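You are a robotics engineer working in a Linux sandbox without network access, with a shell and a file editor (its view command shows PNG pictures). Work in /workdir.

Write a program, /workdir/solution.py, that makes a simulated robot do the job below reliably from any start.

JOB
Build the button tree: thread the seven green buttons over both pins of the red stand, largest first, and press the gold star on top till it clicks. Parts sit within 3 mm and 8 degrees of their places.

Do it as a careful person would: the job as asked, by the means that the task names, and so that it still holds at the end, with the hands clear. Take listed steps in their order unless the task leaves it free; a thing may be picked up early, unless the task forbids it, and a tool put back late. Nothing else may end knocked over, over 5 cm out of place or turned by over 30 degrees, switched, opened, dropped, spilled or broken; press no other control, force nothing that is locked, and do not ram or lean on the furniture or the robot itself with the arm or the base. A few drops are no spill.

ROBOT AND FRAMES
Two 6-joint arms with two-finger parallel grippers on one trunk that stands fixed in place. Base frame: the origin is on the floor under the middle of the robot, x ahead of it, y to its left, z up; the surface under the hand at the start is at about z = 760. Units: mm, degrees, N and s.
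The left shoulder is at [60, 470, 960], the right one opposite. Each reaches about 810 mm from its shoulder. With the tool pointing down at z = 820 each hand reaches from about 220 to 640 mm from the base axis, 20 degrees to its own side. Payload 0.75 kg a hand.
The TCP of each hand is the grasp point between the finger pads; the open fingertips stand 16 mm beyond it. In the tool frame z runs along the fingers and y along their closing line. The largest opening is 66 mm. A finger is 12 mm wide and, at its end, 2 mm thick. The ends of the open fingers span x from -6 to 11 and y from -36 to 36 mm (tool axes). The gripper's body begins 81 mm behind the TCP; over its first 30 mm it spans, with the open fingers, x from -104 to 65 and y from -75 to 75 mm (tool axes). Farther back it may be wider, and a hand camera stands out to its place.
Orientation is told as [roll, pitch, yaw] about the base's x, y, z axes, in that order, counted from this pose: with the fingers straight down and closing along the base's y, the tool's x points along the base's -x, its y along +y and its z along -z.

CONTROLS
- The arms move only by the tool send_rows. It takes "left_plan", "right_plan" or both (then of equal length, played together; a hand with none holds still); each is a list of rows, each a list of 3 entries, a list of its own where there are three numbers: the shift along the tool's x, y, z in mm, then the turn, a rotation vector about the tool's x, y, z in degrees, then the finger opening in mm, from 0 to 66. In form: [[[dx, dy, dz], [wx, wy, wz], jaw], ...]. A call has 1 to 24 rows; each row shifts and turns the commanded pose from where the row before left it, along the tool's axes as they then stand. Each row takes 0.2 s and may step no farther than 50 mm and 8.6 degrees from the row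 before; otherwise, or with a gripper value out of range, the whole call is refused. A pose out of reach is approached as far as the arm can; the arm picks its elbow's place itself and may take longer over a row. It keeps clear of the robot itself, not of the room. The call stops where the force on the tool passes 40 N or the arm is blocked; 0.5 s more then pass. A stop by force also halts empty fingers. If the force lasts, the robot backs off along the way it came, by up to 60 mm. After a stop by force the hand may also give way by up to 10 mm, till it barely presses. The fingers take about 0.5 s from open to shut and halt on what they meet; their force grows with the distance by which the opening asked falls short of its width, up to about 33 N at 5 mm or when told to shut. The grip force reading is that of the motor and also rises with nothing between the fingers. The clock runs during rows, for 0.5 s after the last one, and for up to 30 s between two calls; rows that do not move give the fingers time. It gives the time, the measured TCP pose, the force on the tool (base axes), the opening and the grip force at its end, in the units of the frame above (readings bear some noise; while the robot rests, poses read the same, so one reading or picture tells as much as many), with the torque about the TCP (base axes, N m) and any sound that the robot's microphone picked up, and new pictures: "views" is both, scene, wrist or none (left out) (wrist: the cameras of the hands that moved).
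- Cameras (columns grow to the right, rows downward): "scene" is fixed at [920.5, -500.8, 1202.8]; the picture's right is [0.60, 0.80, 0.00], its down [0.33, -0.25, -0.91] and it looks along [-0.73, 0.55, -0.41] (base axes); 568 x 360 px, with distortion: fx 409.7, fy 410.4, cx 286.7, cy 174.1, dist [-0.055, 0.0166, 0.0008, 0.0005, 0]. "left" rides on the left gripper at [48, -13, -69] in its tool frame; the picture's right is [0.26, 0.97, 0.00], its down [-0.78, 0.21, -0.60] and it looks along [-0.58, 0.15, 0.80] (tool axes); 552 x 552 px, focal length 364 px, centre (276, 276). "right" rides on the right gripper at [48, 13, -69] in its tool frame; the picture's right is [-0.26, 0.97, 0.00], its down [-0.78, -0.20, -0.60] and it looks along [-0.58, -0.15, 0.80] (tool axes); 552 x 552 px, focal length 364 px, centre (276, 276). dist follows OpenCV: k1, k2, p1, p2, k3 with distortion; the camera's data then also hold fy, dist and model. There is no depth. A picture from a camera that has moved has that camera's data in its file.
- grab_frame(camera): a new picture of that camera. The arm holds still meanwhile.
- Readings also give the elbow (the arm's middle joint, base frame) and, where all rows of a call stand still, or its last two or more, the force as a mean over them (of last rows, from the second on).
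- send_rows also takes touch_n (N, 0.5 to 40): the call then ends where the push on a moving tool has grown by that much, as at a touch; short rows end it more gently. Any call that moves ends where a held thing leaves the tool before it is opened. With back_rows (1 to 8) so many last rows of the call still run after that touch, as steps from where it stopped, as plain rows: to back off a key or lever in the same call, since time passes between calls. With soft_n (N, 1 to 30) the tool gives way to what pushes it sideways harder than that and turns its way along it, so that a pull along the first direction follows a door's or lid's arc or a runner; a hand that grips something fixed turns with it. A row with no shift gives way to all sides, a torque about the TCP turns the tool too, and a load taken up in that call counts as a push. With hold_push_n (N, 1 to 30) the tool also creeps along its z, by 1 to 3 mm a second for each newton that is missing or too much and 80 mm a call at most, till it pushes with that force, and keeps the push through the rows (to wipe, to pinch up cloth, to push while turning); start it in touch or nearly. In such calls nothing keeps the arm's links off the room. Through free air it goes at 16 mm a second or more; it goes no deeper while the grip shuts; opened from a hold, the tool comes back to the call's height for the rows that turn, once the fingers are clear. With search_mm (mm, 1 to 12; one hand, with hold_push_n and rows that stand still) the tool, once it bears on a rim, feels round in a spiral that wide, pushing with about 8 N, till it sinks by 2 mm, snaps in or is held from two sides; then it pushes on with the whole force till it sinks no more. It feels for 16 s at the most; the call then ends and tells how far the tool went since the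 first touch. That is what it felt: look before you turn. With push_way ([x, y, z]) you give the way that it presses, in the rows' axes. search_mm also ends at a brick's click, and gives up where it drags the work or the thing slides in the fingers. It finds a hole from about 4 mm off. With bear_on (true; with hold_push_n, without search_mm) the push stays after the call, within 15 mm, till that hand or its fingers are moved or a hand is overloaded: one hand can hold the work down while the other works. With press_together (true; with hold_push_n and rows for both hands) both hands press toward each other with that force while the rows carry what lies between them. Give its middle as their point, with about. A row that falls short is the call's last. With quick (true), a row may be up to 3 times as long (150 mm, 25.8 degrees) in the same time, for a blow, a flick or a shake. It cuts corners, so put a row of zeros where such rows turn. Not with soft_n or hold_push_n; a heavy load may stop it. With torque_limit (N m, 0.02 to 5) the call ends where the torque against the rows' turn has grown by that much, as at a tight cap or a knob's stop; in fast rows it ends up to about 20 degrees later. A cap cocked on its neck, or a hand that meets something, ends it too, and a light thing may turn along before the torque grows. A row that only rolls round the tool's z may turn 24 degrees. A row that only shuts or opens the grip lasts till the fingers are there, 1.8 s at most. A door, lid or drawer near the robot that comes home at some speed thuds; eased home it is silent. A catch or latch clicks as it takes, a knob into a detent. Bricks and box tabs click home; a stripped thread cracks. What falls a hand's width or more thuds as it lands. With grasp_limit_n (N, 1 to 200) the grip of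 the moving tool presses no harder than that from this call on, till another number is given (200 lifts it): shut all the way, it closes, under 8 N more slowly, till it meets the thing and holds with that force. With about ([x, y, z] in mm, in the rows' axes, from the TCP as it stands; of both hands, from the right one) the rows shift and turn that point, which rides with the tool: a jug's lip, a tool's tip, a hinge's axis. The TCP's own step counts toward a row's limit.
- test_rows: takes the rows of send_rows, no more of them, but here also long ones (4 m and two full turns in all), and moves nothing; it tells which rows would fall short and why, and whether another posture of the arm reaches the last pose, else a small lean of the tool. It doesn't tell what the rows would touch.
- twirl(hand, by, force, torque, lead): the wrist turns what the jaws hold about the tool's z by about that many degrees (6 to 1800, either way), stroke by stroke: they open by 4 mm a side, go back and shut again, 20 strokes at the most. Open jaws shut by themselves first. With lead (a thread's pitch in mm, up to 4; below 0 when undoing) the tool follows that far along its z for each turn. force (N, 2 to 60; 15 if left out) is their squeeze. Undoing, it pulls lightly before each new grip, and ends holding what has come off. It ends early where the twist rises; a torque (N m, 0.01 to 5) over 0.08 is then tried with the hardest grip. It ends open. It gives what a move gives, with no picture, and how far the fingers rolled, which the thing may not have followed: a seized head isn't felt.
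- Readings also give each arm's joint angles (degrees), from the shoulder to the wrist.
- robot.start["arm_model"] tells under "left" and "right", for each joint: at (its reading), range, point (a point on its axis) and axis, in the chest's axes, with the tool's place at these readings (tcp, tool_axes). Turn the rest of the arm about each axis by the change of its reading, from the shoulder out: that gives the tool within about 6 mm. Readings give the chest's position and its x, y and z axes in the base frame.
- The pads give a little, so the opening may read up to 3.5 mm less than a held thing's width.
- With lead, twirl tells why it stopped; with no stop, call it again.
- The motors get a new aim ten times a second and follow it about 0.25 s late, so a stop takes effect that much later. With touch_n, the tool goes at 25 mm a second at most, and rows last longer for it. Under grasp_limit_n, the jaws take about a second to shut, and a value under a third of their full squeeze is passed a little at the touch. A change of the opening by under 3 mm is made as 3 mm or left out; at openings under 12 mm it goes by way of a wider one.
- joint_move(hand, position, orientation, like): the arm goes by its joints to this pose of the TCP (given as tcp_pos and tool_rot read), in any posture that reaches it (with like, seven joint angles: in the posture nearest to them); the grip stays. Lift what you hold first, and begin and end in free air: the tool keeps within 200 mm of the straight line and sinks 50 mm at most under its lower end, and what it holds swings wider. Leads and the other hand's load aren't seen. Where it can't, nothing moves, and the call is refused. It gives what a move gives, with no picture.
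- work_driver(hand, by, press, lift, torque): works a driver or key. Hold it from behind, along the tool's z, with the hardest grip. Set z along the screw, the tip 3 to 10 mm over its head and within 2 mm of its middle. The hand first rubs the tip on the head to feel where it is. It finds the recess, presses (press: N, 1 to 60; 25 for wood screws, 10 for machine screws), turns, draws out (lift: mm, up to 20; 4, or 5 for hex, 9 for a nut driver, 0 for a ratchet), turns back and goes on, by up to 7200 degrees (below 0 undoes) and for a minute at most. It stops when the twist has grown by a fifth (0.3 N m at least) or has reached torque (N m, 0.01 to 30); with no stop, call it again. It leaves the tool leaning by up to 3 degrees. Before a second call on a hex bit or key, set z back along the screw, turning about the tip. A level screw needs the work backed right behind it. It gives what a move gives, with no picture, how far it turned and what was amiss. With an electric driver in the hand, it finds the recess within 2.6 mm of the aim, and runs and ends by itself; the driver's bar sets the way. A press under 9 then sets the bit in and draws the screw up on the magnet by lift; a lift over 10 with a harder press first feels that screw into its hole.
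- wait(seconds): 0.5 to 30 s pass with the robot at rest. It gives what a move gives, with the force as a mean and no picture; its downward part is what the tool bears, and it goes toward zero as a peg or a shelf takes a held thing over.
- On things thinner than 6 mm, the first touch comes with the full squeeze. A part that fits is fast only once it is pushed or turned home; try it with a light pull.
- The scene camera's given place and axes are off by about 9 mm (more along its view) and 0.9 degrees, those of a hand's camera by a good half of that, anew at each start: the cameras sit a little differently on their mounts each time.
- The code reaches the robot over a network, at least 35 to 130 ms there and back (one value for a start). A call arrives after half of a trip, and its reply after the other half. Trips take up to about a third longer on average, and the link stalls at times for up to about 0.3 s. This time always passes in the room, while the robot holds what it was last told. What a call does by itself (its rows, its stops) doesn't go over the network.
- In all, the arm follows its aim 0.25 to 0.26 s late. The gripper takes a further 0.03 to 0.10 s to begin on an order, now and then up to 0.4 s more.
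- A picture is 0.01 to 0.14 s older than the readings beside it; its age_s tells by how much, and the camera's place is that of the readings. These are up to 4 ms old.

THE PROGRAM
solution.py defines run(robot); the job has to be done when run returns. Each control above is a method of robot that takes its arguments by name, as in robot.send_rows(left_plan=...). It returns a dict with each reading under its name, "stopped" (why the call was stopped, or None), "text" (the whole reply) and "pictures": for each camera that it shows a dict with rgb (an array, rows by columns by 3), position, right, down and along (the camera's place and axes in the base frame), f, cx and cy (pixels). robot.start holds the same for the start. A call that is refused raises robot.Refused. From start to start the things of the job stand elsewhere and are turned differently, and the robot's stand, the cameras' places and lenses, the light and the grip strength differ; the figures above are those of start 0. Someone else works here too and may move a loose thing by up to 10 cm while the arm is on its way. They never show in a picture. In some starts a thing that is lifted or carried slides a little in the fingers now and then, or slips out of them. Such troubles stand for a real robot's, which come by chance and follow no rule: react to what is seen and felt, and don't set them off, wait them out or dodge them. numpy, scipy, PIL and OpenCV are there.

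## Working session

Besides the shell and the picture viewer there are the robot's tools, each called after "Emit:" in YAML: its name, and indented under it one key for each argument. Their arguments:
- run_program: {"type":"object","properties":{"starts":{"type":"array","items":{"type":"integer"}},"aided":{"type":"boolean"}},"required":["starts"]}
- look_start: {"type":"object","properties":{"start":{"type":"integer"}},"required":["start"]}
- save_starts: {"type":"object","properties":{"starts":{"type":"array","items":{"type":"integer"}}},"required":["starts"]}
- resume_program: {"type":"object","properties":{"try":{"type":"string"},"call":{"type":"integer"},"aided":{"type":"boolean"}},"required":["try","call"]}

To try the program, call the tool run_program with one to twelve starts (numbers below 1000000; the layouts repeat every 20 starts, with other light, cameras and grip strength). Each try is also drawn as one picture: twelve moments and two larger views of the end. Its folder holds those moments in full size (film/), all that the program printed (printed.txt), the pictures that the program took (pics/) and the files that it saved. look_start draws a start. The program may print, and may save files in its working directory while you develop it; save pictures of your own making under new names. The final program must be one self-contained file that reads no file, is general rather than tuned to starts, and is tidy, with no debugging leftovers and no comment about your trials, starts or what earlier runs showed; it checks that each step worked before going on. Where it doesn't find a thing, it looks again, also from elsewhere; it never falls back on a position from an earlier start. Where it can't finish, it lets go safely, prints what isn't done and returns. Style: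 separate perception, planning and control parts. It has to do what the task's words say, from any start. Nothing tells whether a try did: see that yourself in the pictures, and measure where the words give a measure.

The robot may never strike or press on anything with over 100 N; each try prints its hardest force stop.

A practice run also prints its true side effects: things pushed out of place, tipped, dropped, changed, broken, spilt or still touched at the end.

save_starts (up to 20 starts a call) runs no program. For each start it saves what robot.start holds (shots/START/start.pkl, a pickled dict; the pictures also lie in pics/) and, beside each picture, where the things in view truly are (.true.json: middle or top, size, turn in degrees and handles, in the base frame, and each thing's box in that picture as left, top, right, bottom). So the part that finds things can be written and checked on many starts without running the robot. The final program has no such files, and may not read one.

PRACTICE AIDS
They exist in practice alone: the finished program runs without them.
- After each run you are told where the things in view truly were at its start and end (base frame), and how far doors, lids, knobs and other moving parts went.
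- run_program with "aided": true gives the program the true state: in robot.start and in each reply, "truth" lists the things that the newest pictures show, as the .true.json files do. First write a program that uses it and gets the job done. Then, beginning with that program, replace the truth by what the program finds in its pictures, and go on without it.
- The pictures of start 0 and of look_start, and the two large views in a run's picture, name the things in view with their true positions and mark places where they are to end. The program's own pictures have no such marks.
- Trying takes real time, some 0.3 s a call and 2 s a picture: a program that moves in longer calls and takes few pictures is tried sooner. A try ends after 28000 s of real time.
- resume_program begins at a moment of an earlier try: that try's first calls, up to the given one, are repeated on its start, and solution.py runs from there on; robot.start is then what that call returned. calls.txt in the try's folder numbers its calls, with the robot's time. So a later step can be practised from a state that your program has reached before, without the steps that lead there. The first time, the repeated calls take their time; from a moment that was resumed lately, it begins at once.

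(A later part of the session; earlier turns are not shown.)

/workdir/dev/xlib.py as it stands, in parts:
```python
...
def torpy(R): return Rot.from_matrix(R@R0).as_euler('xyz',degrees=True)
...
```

Emit:
run_program:
  starts: [0,3,12]
  aided: true

```text
start 0: the program ran to its end; ended at 170 s after 116 calls; force stops 0; side effects: none; picture: runs/004_start0/film.png
truly, at the start (base frame, mm): jumbo button middle [423.0, 32.0, 774.0], turned -89.0 degrees; jumbo button middle [544.0, -188.0, 771.0], turned 97.0 degrees; jumbo button middle [350.0, -37.0, 774.0], turned 111.0 degrees; jumbo button middle [375.0, -306.0, 774.0], turned -64.0 degrees; jumbo button middle [392.0, 180.0, 774.0], turned -129.0 degrees; jumbo button middle [533.0, -34.0, 773.0], turned 106.0 degrees; jumbo button middle [342.0, -95.0, 774.0], turned -166.0 degrees; star topper middle [350.0, -178.0, 779.0], turned -154.0 degrees; tree stand middle [465.0, -100.0, 842.0], turned -90.0 degrees; button tree board middle [425.0, -100.0, 769.0], turned -90.0 degrees
truly, at the end (base frame, mm): jumbo button middle [423.0, 32.0, 774.0], turned -89.0 degrees; jumbo button middle [544.0, -188.0, 771.0], turned 97.0 degrees; jumbo button middle [350.0, -37.0, 774.0], turned 111.0 degrees; jumbo button middle [375.0, -306.0, 774.0], turned -64.0 degrees; jumbo button middle [392.0, 180.0, 774.0], turned -129.0 degrees; jumbo button middle [533.0, -34.0, 773.0], turned 106.0 degrees; jumbo button middle [342.0, -95.0, 774.0], turned -166.0 degrees; star topper middle [350.0, -178.0, 779.0], turned -154.0 degrees; tree stand middle [465.0, -100.0, 842.0], turned -90.0 degrees; button tree board middle [425.0, -100.0, 769.0], turned -90.0 degrees; foam square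 sheet middle [639.0, 80.0, 763.0], turned -73.0 degrees; snow stamp middle [585.0, -620.0, 773.0], turned -88.0 degrees
4 -23.3  -1.3] q [56.6, 30.1, 0.0, 63.4, -17.1, 67.6, 59.2] F [-5.2, 8.1, -1.4] gap 66.0 0.2 
back       t=150.4 cmd [ 465. -100.  955.] [0. 0. 0.] err [-46.6 132.5  27.6] [ -6.3 -23.3  -1.2] q [56.0, 30.1, 0.0, 64.7, -16.6, 67.3, 58.8] F [7.7, -12.1, 1.5] gap 66.0 0.1 
away       t=151.2 cmd [461.  -89.6 955.5] [-0.4 -2.  -1.6] err [-44.9 132.7  22.8] [ -6.  -23.   -1.4] q [56.0, 27.2, 0.0, 70.7, -18.5, 63.2, 58.6] F [8.7, -12.6, 1.0] gap 66.0 0.0 
back       t=152.1 cmd [ 465. -100.  955.] [0. 0. 0.] err [-48.4 135.4  34.1] [ -6.5 -23.5  -1.3] q [56.0, 29.0, 0.0, 65.3, -16.6, 67.5, 58.6] F [-8.7, 11.2, -2.6] gap 66.0 0.1 
away       t=152.9 cmd [456.5 -96.5 952.3] [-2.2  1.1  1.2] err [-43.5 131.9  20.6] [ -5.8 -23.   -1.8] q [55.5, 28.4, 0.0, 69.0, -14.5, 63.7, 58.6] F [8.3, -13.1, 1.9] gap 66.0 0.0 
back       t=153.9 cmd [ 465. -100.  955.] [0. 0. 0.] err [-44.8 138.7  34. ] [ -6.6 -23.5  -0.9] q [55.5, 28.8, 0.0, 65.7, -16.5, 67.1, 58.5] F [-7.9, 11.9, -2.8] gap 66.0 0.0 
far        t=155.9 cmd [ 414.3   95.8 1016.3] [  0.   -9.3 -45.8] err [-56.1 139.9 -14.3] [ -7.  -23.2  -1.1] q [43.0, -13.0, 0.0, 121.5, -14.2, 40.9, 3.2] F [5.0, -8.2, 1.6] gap 66.0 0.0 
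far        t=158.1 cmd [ 352.1 -167.2  996. ] [  0.   -2.2 -28.3] err [-51.9 143.2  -6.9] [ -6.1 -23.9  -1.7] q [71.8, 28.3, 0.0, 67.2, -23.3, 70.1, 46.9] F [-2.5, 14.3, -3.3] gap 66.0 0.0 
far        t=160.0 cmd [ 337.7 -165.8 1004.5] [ 0.   9.5 12.8] err [-59.2 140.  -17.4] [ -6.3 -23.9  -2.1] q [70.0, 28.9, 0.0, 64.1, -10.8, 74.3, 81.5] F [2.1, -5.5, 0.9] gap 66.0 0.0 
far        t=161.6 cmd [ 286.8  -49.7 1001.1] [ -0.   -5.3 -13.7] err [-42.3 141.4 -50.5] [ -6.5 -23.8  -1. ] q [75.9, 6.1, 0.0, 109.1, -32.7, 53.6, 78.3] F [3.0, -10.1, -0.8] gap 66.0 0.0 
far        t=163.2 cmd [ 284.  -171.3  973. ] [ 0.   2.4 -4.4] err [-38.6 140.9 -32.5] [ -6.3 -24.2  -1.1] q [76.9, 29.4, 0.0, 73.5, -21.3, 67.0, 77.7] F [-1.8, 12.3, -1.4] gap 66.0 0.0 
far        t=165.4 cmd [456.9 -89.2 961.3] [  0.   14.8 -52.6] err [-48.4 137.2  29.8] [ -7.  -23.4  -1. ] q [55.7, 38.1, 0.0, 47.2, -14.6, 90.4, 3.3] F [-9.9, 15.0, -4.7] gap 66.0 0.1 
far        t=167.6 cmd [ 298.6  137.1 1005.2] [  0.    0.1 -44.1] err [-41.7 139.  -64.3] [ -7.2 -23.8  -1.9] q [55.0, -22.8, 0.0, 140.0, -21.0, 44.7, 21.6] F [4.2, -6.8, 0.9] gap 66.0 0.1 
far        t=169.5 cmd [ 357.3  -81.3 1012.5] [  0.    2.6 -50.2] err [-55.4 145.5 -15.2] [ -6.5 -24.   -0.9] q [67.0, 13.7, 0.0, 86.9, -20.2, 67.2, 22.1] F [-4.5, 10.0, -2.3] gap 66.0 0.0

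start 3: the program ran to its end; ended at 167 s after 116 calls; force stops 0; side effects: none; picture: runs/004_start3/film.png
truly, at the start (base frame, mm): jumbo button middle [370.0, 53.0, 774.0], turned -20.0 degrees; jumbo button middle [474.0, 196.0, 774.0], turned -157.0 degrees; jumbo button middle [326.0, 156.0, 774.0], turned -166.0 degrees; jumbo button middle [317.0, -77.0, 773.0], turned 19.0 degrees; jumbo button middle [389.0, 134.0, 774.0], turned 160.0 degrees; jumbo button middle [536.0, -28.0, 771.0], turned 140.0 degrees; jumbo button middle [408.0, 218.0, 774.0], turned -57.0 degrees; star topper middle [334.0, -252.0, 775.0], turned -179.0 degrees; tree stand middle [465.0, 50.0, 842.0], turned -90.0 degrees; button tree board middle [425.0, 50.0, 769.0], turned -90.0 degrees; foam square sheet middle [639.0, 230.0, 763.0], turned -73.0 degrees; paper top hat middle [681.0, 51.0, 764.0], turned -3.0 degrees; white card scrap middle [695.0, 51.0, 762.0], its own corners [[665.0, 114.0, 762.0], [660.0, -13.0, 762.0], [733.0, -12.0, 762.0], [731.0, 115.0, 762.0]], 100% lying open
truly, at the end (base frame, mm): jumbo button middle [370.0, 53.0, 774.0], turned -20.0 degrees; jumbo button middle [474.0, 196.0, 774.0], turned -157.0 degrees; jumbo button middle [326.0, 156.0, 774.0], turned -166.0 degrees; jumbo button middle [317.0, -77.0, 773.0], turned 19.0 degrees; jumbo button middle [389.0, 134.0, 774.0], turned 160.0 degrees; jumbo button middle [536.0, -28.0, 771.0], turned 140.0 degrees; jumbo button middle [408.0, 218.0, 774.0], turned -57.0 degrees; star topper middle [334.0, -252.0, 775.0], turned -179.0 degrees; tree stand middle [465.0, 50.0, 842.0], turned -90.0 degrees; button tree board middle [425.0, 50.0, 769.0], turned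 -90.0 degrees; snow stamp middle [585.0, -470.0, 773.0], turned -88.0 degrees; noel stamp middle [635.0, -510.0, 773.0], turned -98.0 degrees; joy stamp middle [640.0, -445.0, 773.0], turned -85.0 degrees; foam square backing paper middle [622.0, 235.0, 764.0], turned -73.0 degrees; foam square backing paper middle [619.0, 248.0, 763.0], turned -73.0 degrees; foam square backing paper middle [617.0, 254.0, 763.0], turned -73.0 degrees
.6  21.8] [ -3.9 -22.6  -1.4] q [53.8, 31.7, 0.0, 62.9, -17.1, 68.1, 56.4] F [-8.6, 11.4, -2.1] gap 65.9 0.1 
back       t=148.0 cmd [465.  50. 955.] [0. 0. 0.] err [-24.5  -0.2  18.1] [ -3.9 -22.9  -1. ] q [53.3, 31.7, 0.0, 63.5, -16.8, 68.4, 56.2] F [5.7, -8.5, 1.7] gap 65.9 0.0 
away       t=148.8 cmd [461.   60.4 955.5] [-0.4 -2.  -1.6] err [-24.1  -0.6  10.8] [ -3.4 -22.2  -1.1] q [53.3, 29.0, 0.0, 69.7, -18.5, 64.3, 56.2] F [9.4, -13.4, 0.2] gap 65.9 0.0 
back       t=149.7 cmd [465.  50. 955.] [0. 0. 0.] err [-26.2   1.8  21.6] [ -4.1 -22.8  -1.4] q [53.2, 30.9, 0.0, 64.1, -16.5, 68.3, 55.6] F [-9.0, 11.2, -3.7] gap 65.9 0.1 
away       t=150.5 cmd [456.5  53.5 952.3] [-2.2  1.1  1.2] err [-22.5  -1.    8.9] [ -3.1 -22.4  -1.7] q [52.8, 30.2, 0.0, 68.0, -14.6, 64.9, 56.0] F [9.1, -13.2, 0.7] gap 65.9 0.1 
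back       t=151.4 cmd [465.  50. 955.] [0. 0. 0.] err [-24.3   4.3  21.6] [ -4.1 -22.5  -0.7] q [52.8, 30.8, 0.0, 64.4, -16.2, 68.3, 55.8] F [-8.0, 11.9, -3.9] gap 65.9 0.1 
far        t=153.4 cmd [ 414.3  245.8 1016.3] [  0.   -9.3 -45.8] err [-37.5   4.  -17. ] [ -4.3 -22.7  -0.8] q [39.5, -10.9, 0.0, 119.5, -13.6, 42.3, -0.6] F [5.9, -6.6, 1.7] gap 65.9 0.1 
far        t=155.6 cmd [352.1 -17.2 996. ] [  0.   -2.2 -28.3] err [-32.5   9.2 -20.3] [ -3.5 -23.2  -1.3] q [69.2, 28.6, 0.0, 68.8, -22.9, 70.0, 44.9] F [-4.4, 13.2, -3.0] gap 65.9 0.1 
far        t=157.5 cmd [ 337.7  -15.8 1004.5] [ 0.   9.5 12.8] err [-36.9   6.8 -31.4] [ -3.5 -23.2  -2.1] q [67.2, 29.5, 0.0, 65.4, -10.8, 74.7, 79.1] F [-2.8, 4.1, -0.8] gap 65.9 0.1 
far        t=159.1 cmd [ 286.8  100.3 1001.1] [ -0.   -5.3 -13.7] err [-22.9   3.7 -59.3] [ -3.8 -22.8  -0.5] q [72.4, 7.2, 0.0, 109.0, -31.2, 53.9, 74.6] F [2.7, -9.6, -1.1] gap 65.9 0.1 
far        t=160.7 cmd [284.  -21.3 973. ] [ 0.   2.4 -4.4] err [-16.8   7.3 -46. ] [ -3.7 -23.6  -1.5] q [74.0, 29.7, 0.0, 75.4, -20.9, 66.6, 74.9] F [-3.0, 12.8, -1.2] gap 65.9 0.1 
far        t=163.0 cmd [456.9  60.8 961.3] [  0.   14.8 -52.6] err [-26.7   2.3  17.4] [ -4.1 -22.8  -0.7] q [53.3, 40.9, 0.0, 44.6, -15.6, 92.4, 1.1] F [-8.1, 11.2, -1.7] gap 65.9 0.0 
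far        t=165.2 cmd [ 298.6  287.1 1005.2] [  0.    0.1 -44.1] err [-20.8   2.1 -61.6] [ -4.3 -22.9  -1.5] q [49.6, -20.8, 0.0, 137.5, -19.7, 46.5, 15.5] F [4.0, -6.0, 0.7] gap 65.9 0.0 
far        t=167.2 cmd [ 357.3   68.7 1012.5] [  0.    2.6 -50.2] err [-35.9   7.4 -25.8] [ -4.1 -23.1  -0.6] q [64.0, 15.2, 0.0, 86.6, -19.7, 67.7, 19.3] F [-4.2, 9.5, -3.1] gap 65.9 0.1

start 12: the program ran to its end; ended at 177 s after 116 calls; force stops 0; side effects: none; picture: runs/004_start12/film.png
truly, at the start (base frame, mm): jumbo button middle [363.0, -235.0, 772.0], turned 22.0 degrees; jumbo button middle [425.0, 228.0, 774.0], turned -115.0 degrees; jumbo button middle [439.0, 140.0, 774.0], turned 40.0 degrees; jumbo button middle [361.0, -21.0, 771.0], turned -124.0 degrees; jumbo button middle [383.0, -118.0, 774.0], turned 113.0 degrees; jumbo button middle [445.0, -4.0, 774.0], turned -130.0 degrees; jumbo button middle [362.0, 201.0, 770.0], turned -92.0 degrees; star topper middle [434.0, -179.0, 779.0], turned -136.0 degrees; tree stand middle [515.0, 50.0, 842.0], turned -90.0 degrees; button tree board middle [475.0, 50.0, 769.0], turned -90.0 degrees
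truly, at the end (base frame, mm): jumbo button middle [363.0, -235.0, 772.0], turned 22.0 degrees; jumbo button middle [425.0, 228.0, 774.0], turned -115.0 degrees; jumbo button middle [439.0, 140.0, 774.0], turned 40.0 degrees; jumbo button middle [361.0, -21.0, 771.0], turned -124.0 degrees; jumbo button middle [383.0, -118.0, 774.0], turned 113.0 degrees; jumbo button middle [445.0, -4.0, 774.0], turned -130.0 degrees; jumbo button middle [362.0, 201.0, 770.0], turned -92.0 degrees; star topper middle [434.0, -179.0, 779.0], turned -136.0 degrees; button tree board middle [475.0, 50.0, 769.0], turned -90.0 degrees; tree stand middle [515.0, 50.0, 842.0], turned -90.0 degrees
2  39.4] [ -2.5 -22.5  -0.4] q [49.3, 30.6, 0.0, 61.2, -16.3, 70.8, 51.9] F [-9.8, 12.1, -3.5] gap 66.0 0.2 
back       t=156.5 cmd [515.  50. 955.] [0. 0. 0.] err [-48.3  30.5  33.1] [ -2.4 -22.7  -0.7] q [49.1, 30.7, 0.0, 62.2, -16.1, 70.6, 51.6] F [3.2, -5.7, 0.2] gap 66.0 0.0 
away       t=157.3 cmd [511.   60.4 955.5] [-0.4 -2.  -1.6] err [-46.5  28.9  28.9] [ -2.3 -22.2  -0.5] q [49.0, 27.9, 0.0, 67.9, -17.6, 66.7, 51.3] F [9.7, -12.7, 1.9] gap 66.0 0.1 
back       t=158.4 cmd [515.  50. 955.] [0. 0. 0.] err [-48.3  33.4  39.8] [ -2.6 -23.2  -0.8] q [49.0, 29.7, 0.0, 62.8, -16.3, 70.6, 51.3] F [-11.3, 10.9, -3.1] gap 66.0 0.0 
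away       t=159.4 cmd [506.5  53.5 952.3] [-2.2  1.1  1.2] err [-44.7  29.2  27.7] [ -1.8 -22.4  -1.3] q [48.5, 29.2, 0.0, 66.0, -13.8, 67.8, 51.2] F [10.5, -13.2, 2.7] gap 66.0 0.0 
back       t=160.5 cmd [515.  50. 955.] [0. 0. 0.] err [-46.2  35.2  39.7] [ -3.1 -22.7  -0.1] q [48.5, 29.8, 0.0, 62.6, -15.6, 70.6, 51.3] F [-9.4, 10.6, -3.4] gap 66.0 0.0 
far        t=162.5 cmd [ 414.3  245.8 1016.3] [  0.   -9.3 -45.8] err [-57.9  34.6 -15.9] [ -3.3 -22.7  -0.1] q [38.0, -17.3, 0.0, 125.1, -13.8, 43.5, -1.6] F [5.6, -6.8, 1.5] gap 66.0 0.1 
far        t=164.8 cmd [352.1 -17.2 996. ] [  0.   -2.2 -28.3] err [-50.5  39.2 -24.2] [ -2.2 -23.4  -0.7] q [70.3, 22.5, 0.0, 79.4, -24.4, 67.5, 48.4] F [-3.4, 13.0, -2.4] gap 66.0 0.0 
far        t=166.8 cmd [ 337.7  -15.8 1004.5] [ 0.   9.5 12.8] err [-54.9  36.8 -34.8] [ -2.1 -23.3  -1.4] q [68.0, 23.1, 0.0, 76.3, -11.8, 71.7, 81.7] F [-2.7, 6.5, -3.7] gap 66.0 0.1 
far        t=168.5 cmd [ 286.8  100.3 1001.1] [ -0.   -5.3 -13.7] err [-42.2  36.8 -59.2] [ -2.5 -23.3  -0.1] q [74.4, 1.5, 0.0, 116.5, -32.8, 54.6, 78.0] F [3.4, -8.9, -0.1] gap 66.0 0.2 
far        t=170.1 cmd [284.  -21.3 973. ] [ 0.   2.4 -4.4] err [-34.3  38.4 -50.7] [ -2.2 -23.5  -0.5] q [75.2, 24.4, 0.0, 85.1, -22.0, 64.5, 78.7] F [-1.9, 12.1, -1.1] gap 66.0 0.0 
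far        t=172.4 cmd [456.9  60.8 961.3] [  0.   14.8 -52.6] err [-44.4  34.4  16.9] [ -2.9 -22.9  -0.1] q [53.0, 31.6, 0.0, 61.1, -16.3, 86.3, 3.4] F [-8.8, 12.4, -3.6] gap 66.0 0.1 
far        t=174.6 cmd [ 298.6  287.1 1005.2] [  0.    0.1 -44.1] err [-43.   31.8 -60.9] [ -3.1 -23.2  -0.9] q [50.1, -28.4, 0.0, 142.9, -20.4, 49.6, 16.1] F [3.6, -5.5, 2.5] gap 66.0 0.1 
far        t=176.7 cmd [ 357.3   68.7 1012.5] [  0.    2.6 -50.2] err [-54.6  38.6 -27.8] [ -2.7 -23.3  -0.1] q [64.9, 9.4, 0.0, 95.3, -21.1, 66.7, 21.9] F [-3.9, 8.7, -2.6] gap 66.0 0.1
```

```bash
cd /workdir; cat > dev/a1.py <<'E'
import sys,pickle; sys.path.insert(0,'dev')
from xlib import *
for s in (0,3,12):
    log=pickle.load(open(f'runs/004_start{s}/log.pkl','rb'))
    prev=0
    for i,e in enumerate(log):
        L=e['reply']; sd=e['side']; err=np.array(L[sd+'_tcp_pos'])-e['cmd_p']
        extra=[l for l in L['text'].split('\n') if not l.startswith(('left_','right_','time','chest')) and 'joints allow' not in l]
        if extra or (np.linalg.norm(err)>20 and prev<20): print(s,i,e['tag'],sd,np.round(e['cmd_p']),np.round(torpy(e['cmd_R'])),np.round(err),L[sd+'_joint angles'],L['stopped'],extra)
        prev=np.linalg.norm(err)
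E
python3 dev/a1.py | cut -c1-600 | head -30
```

```text
0 4 view right [ 456. -100.  963.] [ 0. 20.  0.] [-1.  2.  2.] [40.4, 57.0, 0.0, 16.0, 9.0, 115.4, 43.5] None ['right hand out of reach, approached as far as the arm can: row 6 (row 6: the arm is stretched; short by 2.0 mm and 7.0 degrees)']
0 10 view right [ 458. -106.  963.] [ 0. 20. 40.] [-2.  4.  2.] [44.4, 57.7, 0.0, 14.3, -4.6, 116.8, 3.2] None ['right hand out of reach, approached as far as the arm can: row 6 (row 6: the arm is stretched; short by 1.0 mm and 5.0 degrees)']
0 50 far right [ 407. -133. 1004.] [ 0. 10. -8.] [ -9.   1. -21.] [44.2, 21.8, 0.0, 74.9, 2.1, 79.6, 50.7] None []
0 52 far right [ 319. -349.  975.] [  0.  -2. -51.] [  0.   3. -44.] [28.4, -14.7, 0.0, 132.6, -5.2, 50.5, 81.9] None []
0 56 far right [321. -99. 979.] [-0. -1.  9.] [ -1.  -1. -36.] [58.6, 15.4, 0.0, 93.0, -9.4, 63.6, 53.6] None []
0 58 park right [ 330. -380. 1050.] [0. 0. 0.] [-15.  -1. -45.] [19.2, -23.4, 0.0, 124.6, 0.0, 67.2, 18.4] None []
0 59 pre left [ 405. -100. 1015.] [0. 0. 0.] [-20. 135.  11.] [53.2, 49.0, 0.0, 18.6, 0.2, 112.4, 53.0] None ['left hand out of reach, approached as far as the arm can: row 10 (row 10: the arm is stretched; short by 24.0 mm and 0.0 degrees)']
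0 60 view left [ 455. -100.  960.] [0. 0. 0.] [-47. 135.  39.] [51.2, 53.7, 0.0, 15.1, 0.2, 111.3, 51.7] None ['left hand out of reach, approached as far as the arm can: row 2 (row 2: the arm is stretched; short by 37.0 mm and 0.0 degrees)']
0 62 view left [ 456. -100.  963.] [ 0. 20.  0.] [-48. 134.  33.] [51.5, 53.9, 0.0, 15.0, -0.1, 111.1, 51.5] None ['left hand out of reach, approached as far as the arm can: row 4 (row 4: the arm is stretched; short by 2.0 mm and 5.0 degrees)']
0 65 view left [458. -94. 963.] [  0.  20. -40.] [-50. 134.  32.] [55.5, 54.8, 0.0, 14.5, -13.6, 112.6, 12.0] None ['left hand out of reach, approached as far as the arm can: row 6 (row 6: the arm is stretched; short by 2.0 mm and 6.0 degrees)']
0 73 view left [ 463. -109.  956.] [  0. -25.  80.] [-44. 137.  35.] [61.7, 56.7, 0.0, 16.9, -34.1, 107.1, 136.1] None ['left hand out of reach, approached as far as the arm can: row 4 (row 4: the arm is stretched; short by 1.0 mm and 3.0 degrees)']
3 1 pre right [ 405.   50. 1015.] [0. 0. 0.] [-35. -64. -11.] [55.8, 52.2, 0.0, 16.9, -0.1, 111.5, 55.3] None ['right hand out of reach, approached as far as the arm can: row 2 (row 2: the arm is stretched; short by 36.0 mm and 0.0 degrees)']
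3 2 view right [455.  50. 960.] [0. 0. 0.] [-56. -64.   5.] [53.4, 57.6, 0.0, 14.1, -0.1, 109.0, 53.3] None ['right hand out of reach, approached as far as the arm can: row 2 (row 2: the arm is stretched; short by 25.0 mm and 0.0 degrees)']
3 4 view right [456.  50. 963.] [ 0. 20.  0.] [-56. -65.   4.] [53.4, 56.3, 0.0, 16.1, -0.4, 108.0, 53.2] None ['right hand out of reach, approached as far as the arm can: row 4 (row 4: the arm is stretched; short by 2.0 mm and 5.0 degrees)']
3 10 view right [458.  44. 963.] [ 0. 20. 40.] [-59. -66.   4.] [57.5, 57.0, 0.0, 15.9, -13.7, 109.6, 14.4] None ['right hand out of reach, approached as far as the arm can: row 6 (row 6: the arm is stretched; short by 1.0 mm and 6.0 degrees)']
3 12 view right [463.  59. 956.] [  0. -25. -80.] [-53. -68.   7.] [63.4, 58.0, 0.0, 19.7, -33.2, 103.2, 139.7] None ['right hand out of reach, approached as far as the arm can: row 4 (row 4: the arm is stretched; short by 1.0 mm and 4.0 degrees)']
3 60 view left [455.  50. 960.] [0. 0. 0.] [-23.   1.  30.] [48.7, 55.8, 0.0, 12.6, -0.7, 111.6, 48.6] None ['left hand out of reach, approached as far as the arm can: row 2 (row 2: the arm is stretched; short by 36.0 mm and 0.0 degrees)']
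3 62 view left [456.  50. 963.] [ 0. 20.  0.] [-25.   0.  20.] [48.6, 55.4, 0.0, 14.7, -0.2, 110.8, 48.9] None ['left hand out of reach, approached as far as the arm can: row 4 (row 4: the arm is stretched; short by 2.0 mm and 4.0 degrees)']
3 65 view left [458.  56. 963.] [  0.  20. -40.] [-27.   1.  20.] [52.6, 55.3, 0.0, 16.1, -13.4, 111.4, 9.5] None ['left hand out of reach, approached as far as the arm can: row 6 (row 6: the arm is stretched; short by 1.0 mm and 5.0 degrees)']
12 1 pre right [ 455.   50. 1015.] [0. 0. 0.] [-64. -91.  14.] [52.4, 51.0, 0.0, 14.1, 0.1, 115.2, 51.9] None ['right hand out of reach, approached as far as the arm can: row 3 (row 3: the arm is stretched; short by 8.0 mm and 0.0 degrees)']
12 2 view right [505.  50. 960.] [0. 0. 0.] [-100.  -90.   48.] [51.3, 53.7, 0.0, 13.1, 0.1, 113.7, 51.2] None ['right hand out of reach, approached as far as the arm can: row 1 (row 1: the arm is stretched; short by 13.0 mm and 0.0 degrees)']
12 4 view right [506.  50. 963.] [ 0. 20.  0.] [-101.  -90.   47.] [51.3, 52.7, 0.0, 14.7, 0.0, 112.7, 51.3] None ['right hand out of reach, approached as far as the arm can: row 4 (row 4: the arm is stretched; short by 2.0 mm and 5.0 degrees)']
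12 10 view right [508.  44. 963.] [ 0. 20. 40.] [-103.  -89.   37.] [55.4, 52.6, 0.0, 17.9, -13.5, 112.4, 11.9] None ['right hand out of reach, approached as far as the arm can: row 6 (row 6: the arm is stretched; short by 2.0 mm and 6.0 degrees)']
12 59 pre left [ 455.   50. 1015.] [0. 0. 0.] [-9. 33.  6.] [44.9, 50.6, 0.0, 16.5, 0.4, 112.7, 45.0] None ['left hand out of reach, approached as far as the arm can: row 9 (row 9: the arm is stretched; short by 35.0 mm and 0.0 degrees)']
12 60 view left [505.  50. 960.] [0. 0. 0.] [-48.  32.  37.] [44.2, 55.0, 0.0, 12.7, 0.4, 112.9, 44.5] None ['left hand out of reach, approached as far as the arm can: row 1 (row 1: the arm is stretched; short by 13.0 mm and 0.0 degrees)']
12 62 view left [506.  50. 963.] [ 0. 20.  0.] [-48.  31.  38.] [44.3, 51.4, 0.0, 18.9, 0.1, 109.1, 44.5] None ['left hand out of reach, approached as far as the arm can: row 4 (row 4: the arm is stretched; short by 1.0 mm and 5.0 degrees)']
12 65 view left [508.  56. 963.] [  0.  20. -40.] [-50.  31.  38.] [48.3, 52.2, 0.0, 18.3, -13.0, 110.8, 5.4] None ['left hand out of reach, approached as far as the arm can: row 6 (row 6: the arm is stretched; short by 1.0 mm and 4.0 degrees)']
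```

```bash
cd /workdir; python3 -c "
import cv2,scipy; print(cv2.__version__, scipy.__version__, hasattr(cv2,'SIFT_create'))
import pickle,numpy as np
for s in (0,1,2,7):
    st=pickle.load(open(f'shots/{s}/start.pkl','rb'))
    for side in ('left','right'):
        m=st['arm_model'][side]; P=np.array(m['point']); t=np.array(m['tcp'])
        print(s,side,P[1],np.linalg.norm(P[3]-P[1]),np.linalg.norm(P[5]-P[3]),np.linalg.norm(t-P[5]), m['at'][1]-np.degrees(np.arctan2(np.hypot(*(P[3]-P[1])[:2]),(P[3]-P[1])[2])))
        p=st['pictures'][side]
        from scipy.spatial.transform import Rotation as Rot
        R=Rot.from_euler('xyz',st[side+'_tool_rot'],degrees=True).as_matrix()@np.diag([-1.,1,-1])
        print('   cam',np.round(R.T@(p['position']-st[side+'_tcp_pos']),2),np.round(R.T@p['right'],4),np.round(R.T@p['down'],4),np.round(R.T@p['along'],4), [k for k in p if k not in('rgb',)],p['f'],p['cx'],p['cy'])
"; free -g
```

```text
4.12.0 1.16.1 True
0 left [ 60. 470.   0.] 305.8655423548066 300.0098998366554 199.74826657570773 -11.226754088058549
   cam [ 47.76 -12.51 -69.56] [ 2.579e-01  9.662e-01 -4.000e-04] [-0.7757  0.2068 -0.5962] [-0.576   0.1541  0.8028] ['position', 'right', 'down', 'along', 'f', 'cx', 'cy', 'age_s'] 364.1 276.0 276.0
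0 right [  60. -470.    0.] 305.8771812345602 299.9284247949834 199.74245918181745 -11.227198719373323
   cam [ 47.89  11.35 -69.71] [-2.545e-01  9.672e-01 -3.000e-04] [-0.7757 -0.2043 -0.5972] [-0.5776 -0.1516  0.8021] ['position', 'right', 'down', 'along', 'f', 'cx', 'cy', 'age_s'] 364.1 276.0 276.0
1 left [ 60. 470.   0.] 305.88765911687256 299.9974999895833 199.75650177153182 -11.22478704655106
   cam [ 47.79 -12.8  -69.19] [ 2.577e-01  9.663e-01 -3.000e-04] [-0.776   0.2068 -0.596 ] [-0.5757  0.1538  0.8031] ['position', 'right', 'down', 'along', 'f', 'cx', 'cy', 'age_s'] 364.1 276.0 276.0
1 right [  60. -470.    0.] 305.872882093199 299.9559467655209 199.74098227454473 -11.223270823402808
   cam [ 48.71  12.07 -69.71] [-2.540e-01  9.672e-01 -1.000e-04] [-0.7769 -0.204  -0.5956] [-0.5762 -0.1513  0.8032] ['position', 'right', 'down', 'along', 'f', 'cx', 'cy', 'age_s'] 364.1 276.0 276.0
2 left [ 60. 470.   0.] 305.8265194517964 300.0377309606244 199.7501939923964 -11.228780044836903
   cam [ 47.79 -12.42 -70.05] [2.572e-01 9.664e-01 1.000e-04] [-0.7749  0.2063 -0.5975] [-0.5774  0.1535  0.8019] ['position', 'right', 'down', 'along', 'f', 'cx', 'cy', 'age_s'] 364.1 276.0 276.0
2 right [  60. -470.    0.] 305.8809408904059 300.0021833253885 199.75172089371344 -11.238224881799159
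   cam [ 46.88  11.09 -69.85] [-2.538e-01  9.673e-01  1.000e-04] [-0.7753 -0.2034 -0.598 ] [-0.5784 -0.1518  0.8015] ['position', 'right', 'down', 'along', 'f', 'cx', 'cy', 'age_s'] 364.1 276.0 276.0
7 left [ 60. 470.   0.] 305.8119847226397 300.0392307682447 199.75299747438083 -11.227700861681575
   cam [ 47.95 -12.55 -69.69] [0.2546 0.967  0.0011] [-0.7754  0.2048 -0.5974] [-0.5779  0.1513  0.802 ] ['position', 'right', 'down', 'along', 'f', 'cx', 'cy', 'age_s'] 364.1 276.0 276.0
7 right [  60. -470.    0.] 305.827549445762 299.9152380256795 199.73847901693856 -11.23932027364409
   cam [ 47.3   13.67 -69.75] [-2.570e-01  9.663e-01 -1.000e-04] [-0.7747 -0.206  -0.5977] [-0.5777 -0.1536  0.8017] ['position', 'right', 'down', 'along', 'f', 'cx', 'cy', 'age_s'] 364.1 276.0 276.0
               total        used        free      shared  buff/cache   available
Mem:               3           0           3           0           0           3
Swap:              0           0           0
```

```bash
cd /workdir; cat > dev/kin.py <<'E'
import numpy as np
from scipy.spatial.transform import Rotation as Rot
R0=np.diag([-1.,1,-1])
def rpy(a): return Rot.from_euler('xyz',a,degrees=True).as_matrix()@R0
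def torpy(R): return Rot.from_matrix(R@R0).as_euler('xyz',degrees=True)
J=[0,1,3,4,5,6]
def rod(a,t):
    K=np.array([[0,-a[2],a[1]],[a[2],0,-a[0]],[-a[1],a[0],0]]); return np.eye(3)+np.sin(t)*K+(1-np.cos(t))*K@K
class Kin:
    def __init__(s,start,side):
        m=start['arm_model'][side]; c=np.array(start['chest position'],float); c=np.array([0,0,960.])
        s.at=np.array(m['at'])[J]; s.pt=np.array(m['point'])[J]+c; a=np.array(m['axis'])[J]; s.ax=a/np.linalg.norm(a,axis=1)[:,None]
        s.tcp=np.array(m['tcp'])+c; s.R=Rot.from_matrix(np.array(m['tool_axes']).T).as_matrix(); s.rng=np.array(m['range'])[J]
    def fk(s,q,jac=False):
        R=np.eye(3); t=np.zeros(3); A=[];P=[]
        for i in range(6):
            A.append(R@s.ax[i]); P.append(R@s.pt[i]+t)
            Ri=rod(s.ax[i],np.radians(q[i]-s.at[i])); t=t+R@(s.pt[i]-Ri@s.pt[i]); R=R@Ri
        p=R@s.tcp+t
        if jac:
            A=np.array(A);P=np.array(P)
            return p,R@s.R,np.vstack([np.cross(A,p-P).T*np.pi/180,A.T]),A,P
        return p,R@s.R
    def ik(s,p,R,q):
        q=np.array(q,float)
        for _ in range(30):
            p1,R1,Jc,_,_=s.fk(q,True)
            e=np.r_[p-p1,np.degrees(Rot.from_matrix(R@R1.T).as_rotvec())]
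            if np.abs(e).max()<1e-4: break
            d=np.linalg.solve(Jc.T@Jc+1e-4*np.eye(6),Jc.T@e); q+=d/max(1,np.abs(d).max()/15)
        return q
def camR(p): return Rot.from_matrix(np.array([p['right'],p['down'],p['along']]).T).as_matrix()
E
cat > dev/ba.py <<'E'
import sys,pickle,cv2; sys.path.insert(0,'dev')
from kin import *
from scipy.optimize import least_squares
from scipy.sparse import lil_matrix
import scipy.sparse as sp, scipy.sparse.linalg as spl
run=sys.argv[1]
log=pickle.load(open(run+'/log.pkl','rb'))
V=[e for e in log if e['side'] in e['reply']['pictures']]
sift=cv2.SIFT_create(1500,contrastThreshold=0.02)
F=[]
for side in ('left','right'):
    ims=[e['reply']['pictures'][side]['rgb'] for e in V if e['side']==side]
    m=np.percentile(np.array(ims).mean(3),90,axis=0)<75
    m=cv2.dilate(m.astype(np.uint8),np.ones((15,15)))
    for e in V:
        if e['side']==side: e['mask']=(1-m)*255
for e in V:
    p=e['reply']['pictures'][e['side']]; g=cv2.cvtColor(p['rgb'],cv2.COLOR_RGB2GRAY)
    k,d=sift.detectAndCompute(g,e['mask']); F.append((np.array([a.pt for a in k])+0.25,d))
C=np.array([e['reply']['pictures'][e['side']]['position'] for e in V]); Rs=np.array([camR(e['reply']['pictures'][e['side']]) for e in V])
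f=364.1;c0=276
K=np.array([[f,0,c0],[0,f,c0],[0,0,1]])
par={}
def find(a):
    while par.setdefault(a,a)!=a: par[a]=par[par[a]]; a=par[a]
    return a
bf=cv2.BFMatcher(); n=len(V)
for i in range(n):
    d=np.linalg.norm(C-C[i],axis=1)+300*np.linalg.norm(Rs[:,:,2]-Rs[i,:,2],axis=1)
    js=set(np.argsort(d)[1:7])|set(np.argsort(d)[7:60:3])
    for j in js:
        ms=[a for a,b in bf.knnMatch(F[i][1],F[j][1],k=2) if a.distance<0.7*b.distance]
        if len(ms)<15: continue
        a=F[i][0][[m.queryIdx for m in ms]]; b=F[j][0][[m.trainIdx for m in ms]]
        E,inl=cv2.findEssentialMat(a,b,K,cv2.RANSAC,0.999,0.8)
        if inl is None or inl.sum()<12: continue
        for m,ok in zip(ms,inl.ravel()):
            if ok: par[find((i,m.queryIdx))]=find((j,m.trainIdx))
tr={}
for a in list(par): tr.setdefault(find(a),[]).append(a)
tr=[t for t in tr.values() if len(t)>=4 and len({a for a,_ in t})==len(t)]
X=[];obs=[]
for t in tr:
    A=np.zeros((3,3));b=np.zeros(3);ds=[]
    for i,k in t:
        d=Rs[i]@np.r_[(F[i][0][k]-c0)/f,1]; d/=np.linalg.norm(d); ds.append(d); M=np.eye(3)-np.outer(d,d); A+=M;b+=M@C[i]
    i,k=t[0]; d=ds[0]
    if d[2]>-0.15: continue
    x0=C[i]+d*(765-C[i][2])/d[2]
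    x=np.linalg.solve(A+0.05*np.eye(3),b+0.05*x0)
    for i,k in t: obs.append((i,len(X),*F[i][0][k]))
    X.append(x)
# button centres from truth as control points
nfree=len(X); ctrl={}
for i,e in enumerate(V):
    im=e['reply']['pictures'][e['side']]['rgb'].astype(float)
    g=(im[...,1]-np.maximum(im[...,0],im[...,2]))/(im.sum(2)+30)
    dark=im.sum(2)
    for t in e['reply']['truth']:
        if t['name']=='jumbo button' and 'box' in t: ctrl[t['size'][0]]=t
obs=np.array(obs); X=np.array(X); print(n,'views',len(X),'pts',len(obs),'obs')
ci=obs[:,0].astype(int); pi=obs[:,1].astype(int); uv=obs[:,2:]
Cc=C.copy(); Rc=Rs.copy(); X0=X.copy()
for it in range(40):
    P=np.einsum('nji,nj->ni',Rc[ci],X[pi]-Cc[ci]); z=P[:,2:]
    r=f*P[:,:2]/z+c0-uv; rn=np.linalg.norm(r,axis=1); sc=max(0.5,20*0.7**it); w=1/(1+(rn/sc)**2)*(z[:,0]>20)
    D=np.zeros((len(r),2,3)); D[:,0,0]=D[:,1,1]=f/z[:,0]; D[:,:,2]=-f*P[:,:2]/z**2
    DX=np.einsum('nab,ncb->nac',D,Rc[ci]); v=X[pi]-Cc[ci]
    DW=np.cross(DX,v[:,None,:])
    Jv=np.concatenate([-DX,DW,DX],2)*np.sqrt(w)[:,None,None]
    cols=np.concatenate([ci[:,None]*6+np.arange(6),n*6+pi[:,None]*3+np.arange(3)],1)
    Jm=sp.csr_matrix((Jv.ravel(),(np.repeat(np.arange(2*len(r)),9),np.repeat(cols,2,0).ravel())),shape=(2*len(r),n*6+len(X)*3))
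    pw=np.r_[np.tile([1/30**2]*3+[1/0.3**2]*3,n),np.full(len(X)*3,1/300**2)]
    pr=np.r_[np.hstack([Cc-C,Rot.from_matrix(Rc@Rs.transpose(0,2,1)).as_rotvec()]).ravel(),(X-X0).ravel()]
    H=(Jm.T@Jm+sp.diags(pw)).tocsc(); g=Jm.T@(r*np.sqrt(w)[:,None]).ravel()+pw*pr
    H=H+sp.diags(H.diagonal()*1e-6)
    Hcc=H[:n*6,:n*6].toarray(); Hcp=H[:n*6,n*6:]; Hpp=H[n*6:,n*6:]
    B=np.zeros((len(X),3,3))
    for a in range(3):
        for b in range(3): B[:,a,b]=np.asarray(Hpp[np.arange(len(X))*3+a,np.arange(len(X))*3+b]).ravel()
    Bi=sp.block_diag(list(np.linalg.inv(B))).tocsc()
    S=Hcc-(Hcp@Bi@Hcp.T).toarray(); dc=-np.linalg.solve(S,g[:n*6]-Hcp@(Bi@g[n*6:])); dp=-Bi@(g[n*6:]+Hcp.T@dc)
    dc=dc.reshape(n,6); Cc+=dc[:,:3]; Rc=Rot.from_rotvec(dc[:,3:]).as_matrix()@Rc; X+=dp.reshape(-1,3)
print('median',np.median(rn),'inl',(rn<1).mean())
cov=np.linalg.inv(S)
pickle.dump(dict(C=Cc,R=Rc,X=X,cnt=np.bincount(ci,w>0.3,n)),open(run+'/ba.pkl','wb'))
for i,e in enumerate(V):
    print(i,e['side'][0],e['tag'],int(np.sum(w[ci==i]>0.3)),np.round(Cc[i]-C[i],1),np.round(np.degrees(Rot.from_matrix(Rc[i]@Rs[i].T).as_rotvec()),2),e['reply'][e['side']+'_joint angles'])
E
time python3 dev/ba.py runs/004_start0
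```

```text
82 views 2021 pts 17948 obs
median 0.18100670281503406 inl 0.8972030309783819
0 r pre 152 [ 1.4 -7.8  7.5] [ 2.53  0.86 -1.61] [47.2, 31.3, 0.0, 52.7, 0.0, 96.2, 47.4]
1 r view 218 [ 5.7 -8.6  5.7] [ 2.71  0.72 -1.82] [43.3, 40.9, 0.0, 46.7, 0.0, 92.9, 43.5]
2 r view 208 [ 4.6 -8.5  3.3] [ 2.78  1.05 -2.21] [49.7, 28.7, 0.0, 73.8, -20.6, 63.6, 56.7]
3 r view 115 [ 7.2 -9.1 11.3] [ 3.22 -0.37 -1.21] [40.4, 57.0, 0.0, 16.0, 9.0, 115.4, 43.5]
4 r view 98 [ 2.7 -8.1  4.9] [ 2.4   0.53 -1.98] [45.3, 37.8, 0.0, 54.7, -5.3, 83.0, 85.3]
5 r view 85 [ 0.9 -8.4  2. ] [ 2.32  0.75 -1.65] [54.2, 37.8, 0.0, 58.3, -31.2, 82.3, 99.1]
6 r view 62 [ 4.2 -9.2  8.1] [ 2.38  0.48 -2.11] [38.4, 39.3, 0.0, 50.4, 14.5, 88.5, 77.6]
7 r view 132 [ 7.5 -6.4  3.6] [ 2.83  1.13 -2.11] [44.2, 35.5, 0.0, 58.8, -5.2, 81.1, 5.3]
8 r view 59 [ 7.6 -7.9  4.1] [ 2.91  1.31 -2.52] [44.8, 19.9, 0.0, 90.2, -10.6, 40.6, 9.9]
9 r view 130 [ 9.6 -5.7  5.9] [ 2.82  0.51 -1.1 ] [44.4, 57.7, 0.0, 14.3, -4.6, 116.8, 3.2]
10 r view 24 [ 2.4 -6.3  4.7] [ 1.98  0.79 -2.23] [45.2, 35.2, 0.0, 59.5, -5.9, 76.1, 125.9]
11 r view 37 [-0.7 -5.9  1.7] [ 1.78  0.64 -1.04] [51.9, 52.9, 0.0, 29.0, -25.8, 104.8, 129.4]
12 r view 13 [ -6.7 -17.8   1.4] [ 3.19 -1.24 -1.91] [38.9, 27.7, 0.0, 74.1, 15.0, 59.6, 111.2]
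13 r view 48 [ 7.2 -3.6  2.8] [ 2.61  1.42 -2.21] [43.4, 31.9, 0.0, 65.4, -5.4, 73.3, -34.8]
14 r view 28 [ 9.3 -5.4  5.3] [ 2.7   1.36 -2.73] [37.2, 21.2, 0.0, 88.4, 19.1, 43.7, -55.7]
15 r view 60 [ 9.2 -4.7  1.6] [ 2.51  1.51 -1.51] [47.7, 47.9, 0.0, 35.3, -16.7, 103.7, -33.5]
16 r view 393 [ 5.9 -8.1  4.7] [ 2.79  0.87 -2.16] [44.6, 34.4, 0.0, 62.0, -5.5, 74.5, 44.9]
17 r back 382 [ 5.9 -8.   4.7] [ 2.83  0.87 -2.15] [44.9, 34.4, 0.0, 61.9, -5.8, 74.6, 44.8]
18 r back 384 [ 5.6 -8.   5.1] [ 2.81  0.89 -2.11] [44.9, 33.3, 0.0, 62.3, -5.6, 74.5, 44.9]
19 r back 394 [ 6.  -8.2  5. ] [ 2.82  0.87 -2.14] [44.9, 32.7, 0.0, 63.2, -5.6, 74.0, 45.6]
20 r back 406 [ 5.4 -8.2  5. ] [ 2.82  0.85 -2.07] [44.8, 32.9, 0.0, 62.2, -5.8, 74.5, 45.4]
21 r back 405 [ 5.4 -8.   5.1] [ 2.79  0.83 -2.11] [44.8, 32.5, 0.0, 63.3, -5.8, 74.3, 45.4]
22 r back 407 [ 5.5 -8.1  4.9] [ 2.82  0.82 -2.14] [44.3, 32.8, 0.0, 63.1, -5.5, 74.2, 45.1]
23 r back 403 [ 5.7 -8.1  4.7] [ 2.82  0.82 -2.15] [44.5, 32.6, 0.0, 63.3, -5.6, 74.0, 45.5]
24 r back 394 [ 5.6 -8.2  4.9] [ 2.82  0.8  -2.13] [44.1, 32.8, 0.0, 63.0, -5.4, 74.3, 45.4]
25 r back 370 [ 6.2 -7.9  4.3] [ 2.81  0.84 -2.24] [44.6, 34.1, 0.0, 62.6, -5.5, 74.2, 45.6]
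26 r back 410 [ 5.5 -8.4  5.1] [ 2.83  0.85 -2.14] [44.6, 32.6, 0.0, 63.3, -5.8, 74.1, 45.8]
27 r back 410 [ 6.  -8.3  4.6] [ 2.81  0.88 -2.2 ] [44.7, 34.0, 0.0, 62.7, -5.7, 74.2, 45.5]
28 r back 390 [ 5.9 -8.1  4.5] [ 2.83  0.83 -2.19] [44.1, 33.9, 0.0, 62.8, -5.5, 74.0, 44.9]
29 r back 401 [ 5.5 -8.3  4.7] [ 2.84  0.86 -2.14] [44.7, 32.5, 0.0, 63.5, -5.5, 74.0, 45.5]
30 r back 406 [ 5.3 -8.1  4.7] [ 2.85  0.78 -2.15] [44.8, 32.3, 0.0, 63.6, -5.8, 73.8, 45.7]
31 r back 422 [ 5.9 -8.2  4.8] [ 2.83  0.84 -2.14] [44.4, 34.0, 0.0, 62.4, -5.6, 74.2, 45.1]
32 r back 408 [ 6.2 -8.1  4.7] [ 2.8   0.82 -2.17] [44.1, 34.2, 0.0, 62.2, -5.3, 74.3, 45.5]
33 r far 223 [ 1.8 -8.4  6.5] [ 2.61  0.75 -2.35] [44.2, 21.8, 0.0, 74.9, 2.1, 79.6, 50.7]
34 r far 93 [  3.8 -11.4   8.1] [ 3.04  0.36 -2.47] [34.3, 12.9, 0.0, 86.9, -3.4, 70.0, 30.0]
35 r far 2 [-10.2  -5.   -7.9] [ 0.9  -0.69 -3.71] [28.4, -14.7, 0.0, 132.6, -5.2, 50.5, 81.9]
36 r far 13 [-2.9 -8.9  3.5] [ 2.51  0.46 -3.31] [42.9, -10.7, 0.0, 122.5, -12.2, 54.8, 64.6]
37 r far 53 [  1.1 -10.2   4. ] [ 2.79  0.91 -2.89] [40.8, 4.6, 0.0, 104.1, -5.1, 68.2, 1.8]
38 r far 142 [-0.  -9.1  5.7] [ 2.38  0.55 -2.42] [45.2, 20.5, 0.0, 78.7, -4.9, 70.8, 92.7]
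39 r far 115 [-1.5 -6.5  2.6] [ 2.24  1.42 -2.75] [58.6, 15.4, 0.0, 93.0, -9.4, 63.6, 53.6]
40 r far 53 [  5.6 -14.4   8.3] [ 3.08 -0.13 -2.34] [25.3, 18.6, 0.0, 76.7, 1.3, 85.9, 13.6]
41 l pre 105 [-4.   9.3  2.6] [-1.01 -0.15  1.63] [53.2, 49.0, 0.0, 18.6, 0.2, 112.4, 53.0]
42 l view 116 [-2.   8.8  2.5] [-1.01 -0.11  1.68] [51.2, 53.7, 0.0, 15.1, 0.2, 111.3, 51.7]
43 l view 151 [-1.5  7.8  0.1] [-1.62 -0.04  1.69] [58.4, 33.2, 0.0, 59.3, -21.2, 75.8, 61.0]
44 l view 106 [-1.9  9.   1.9] [-1.04 -0.16  1.71] [51.5, 53.9, 0.0, 15.0, -0.1, 111.1, 51.5]
45 l view 162 [0.3 9.2 0.2] [-1.3  -0.04  1.83] [56.3, 34.2, 0.0, 56.4, -16.7, 79.4, 18.6]
46 l view 119 [ 1.3  9.3 -1.9] [-1.72  0.35  1.61] [58.1, 19.8, 0.0, 87.9, -34.9, 42.0, 35.6]
47 l view 128 [-0.2  8.9  1.4] [-1.05 -0.32  1.82] [55.5, 54.8, 0.0, 14.5, -13.6, 112.6, 12.0]
48 l view 75 [-3.6  7.4 -2.4] [-1.93 -0.52  1.5 ] [57.5, 31.9, 0.0, 61.5, -19.0, 71.5, 100.3]
49 l view 34 [-1.8  6.4 -2. ] [-2.16 -0.73  1.24] [65.4, 37.9, 0.0, 57.9, -45.1, 81.2, 115.1]
50 l view 61 [-3.   6.6  1.2] [-1.36  0.15  1.63] [50.0, 30.9, 0.0, 61.5, 4.5, 71.1, 85.7]
51 l view 87 [2.5 8.9 0.6] [-1.17  0.01  1.94] [55.9, 29.6, 0.0, 65.1, -18.9, 69.8, -20.0]
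52 l view 46 [ 3.1  8.8 -1. ] [-1.21  0.65  1.63] [50.9, 17.5, 0.0, 90.1, -3.6, 33.8, -32.7]
53 l view 92 [1.6 8.2 2.4] [-1.09 -0.55  1.93] [58.8, 49.6, 0.0, 27.5, -26.6, 105.2, -23.9]
54 l view 24 [-1.1  4.1  1.6] [-1.97 -0.34  1.76] [57.2, 33.7, 0.0, 58.3, -19.0, 73.1, 139.4]
55 l view 15 [-3.2  4.4  0.3] [-2.04 -1.2   1.32] [61.7, 56.7, 0.0, 16.9, -34.1, 107.1, 136.1]
56 l view 41 [-3.1  4.5  0.4] [-1.6   0.    1.61] [50.6, 22.3, 0.0, 78.5, 3.6, 47.5, 123.4]
57 l view 279 [-1.5  8.3 -0.9] [-1.63  0.03  1.67] [55.4, 28.7, 0.0, 65.5, -16.2, 67.2, 58.7]
58 l back 309 [-1.5  8.2 -0.8] [-1.58  0.04  1.66] [55.7, 28.8, 0.0, 65.5, -16.3, 67.3, 58.6]
59 l back 330 [-1.6  8.2 -0.6] [-1.6   0.08  1.65] [56.0, 28.8, 0.0, 65.5, -16.5, 67.1, 58.5]
60 l back 311 [-1.3  8.2 -0.6] [-1.61  0.08  1.66] [55.8, 29.0, 0.0, 65.1, -16.4, 67.5, 57.6]
61 l back 310 [-1.6  7.6 -0.5] [-1.56  0.08  1.67] [56.0, 28.6, 0.0, 65.9, -16.7, 67.0, 58.8]
62 l back 265 [-0.9  7.8  0. ] [-1.54  0.15  1.67] [55.4, 30.2, 0.0, 64.9, -16.3, 67.4, 58.0]
63 l back 260 [-0.9  8.1 -0.2] [-1.59  0.13  1.65] [55.3, 30.2, 0.0, 64.3, -16.2, 67.5, 57.9]
64 l back 284 [-0.8  7.8 -0.3] [-1.52  0.14  1.66] [55.9, 30.2, 0.0, 64.6, -16.5, 67.4, 57.7]
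65 l back 337 [-1.5  8.1 -0.6] [-1.59  0.07  1.64] [55.9, 28.6, 0.0, 65.8, -16.5, 67.0, 58.8]
66 l back 294 [-1.3  7.8 -0.3] [-1.58  0.12  1.65] [55.9, 29.4, 0.0, 65.1, -16.6, 67.2, 58.3]
67 l back 251 [-1.3  8.3 -0.8] [-1.59  0.06  1.66] [55.5, 28.6, 0.0, 65.9, -16.5, 66.9, 58.2]
68 l back 274 [-1.8  8.4 -0.8] [-1.65  0.01  1.62] [55.5, 29.1, 0.0, 64.3, -16.2, 67.5, 57.9]
69 l back 305 [-1.6  8.  -0.5] [-1.59  0.08  1.67] [55.8, 28.5, 0.0, 65.9, -16.3, 66.8, 58.6]
70 l back 275 [-1.6  7.9 -0.3] [-1.55  0.1   1.61] [56.0, 28.8, 0.0, 65.7, -16.5, 67.1, 57.9]
71 l back 282 [-1.   7.8 -0. ] [-1.54  0.15  1.65] [56.0, 30.1, 0.0, 64.7, -16.6, 67.3, 58.8]
72 l back 308 [-1.7  8.  -0.5] [-1.59  0.08  1.66] [56.0, 29.0, 0.0, 65.3, -16.6, 67.5, 58.6]
73 l back 279 [-1.5  8.1 -0.6] [-1.63  0.06  1.66] [55.5, 28.8, 0.0, 65.7, -16.5, 67.1, 58.5]
74 l far 21 [-2.4 18.6 -4.3] [-1.45  0.27  1.64] [43.0, -13.0, 0.0, 121.5, -14.2, 40.9, 3.2]
75 l far 48 [-4.9  6.6 -1.7] [-1.52  0.18  1.6 ] [71.8, 28.3, 0.0, 67.2, -23.3, 70.1, 46.9]
76 l far 79 [-7.9  4.6 -1.9] [-1.36  0.05  1.67] [70.0, 28.9, 0.0, 64.1, -10.8, 74.3, 81.5]
77 l far 23 [-8.   7.6 -7. ] [-1.48 -0.01  1.9 ] [75.9, 6.1, 0.0, 109.1, -32.7, 53.6, 78.3]
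78 l far 46 [-8.2  4.5 -4. ] [-1.51  0.05  1.69] [76.9, 29.4, 0.0, 73.5, -21.3, 67.0, 77.7]
79 l far 115 [0.5 9.3 1.1] [-1.07 -0.16  1.88] [55.7, 38.1, 0.0, 47.2, -14.6, 90.4, 3.3]
80 l far 10 [-7.6 16.6 -5.9] [-1.33  0.27  2.  ] [55.0, -22.8, 0.0, 140.0, -21.0, 44.7, 21.6]
81 l far 59 [-4.7 10.1 -1.9] [-1.28  0.05  1.82] [67.0, 13.7, 0.0, 86.9, -20.2, 67.2, 22.1]
real	2m36.508s
user	3m11.961s
sys	0m1.751s
```

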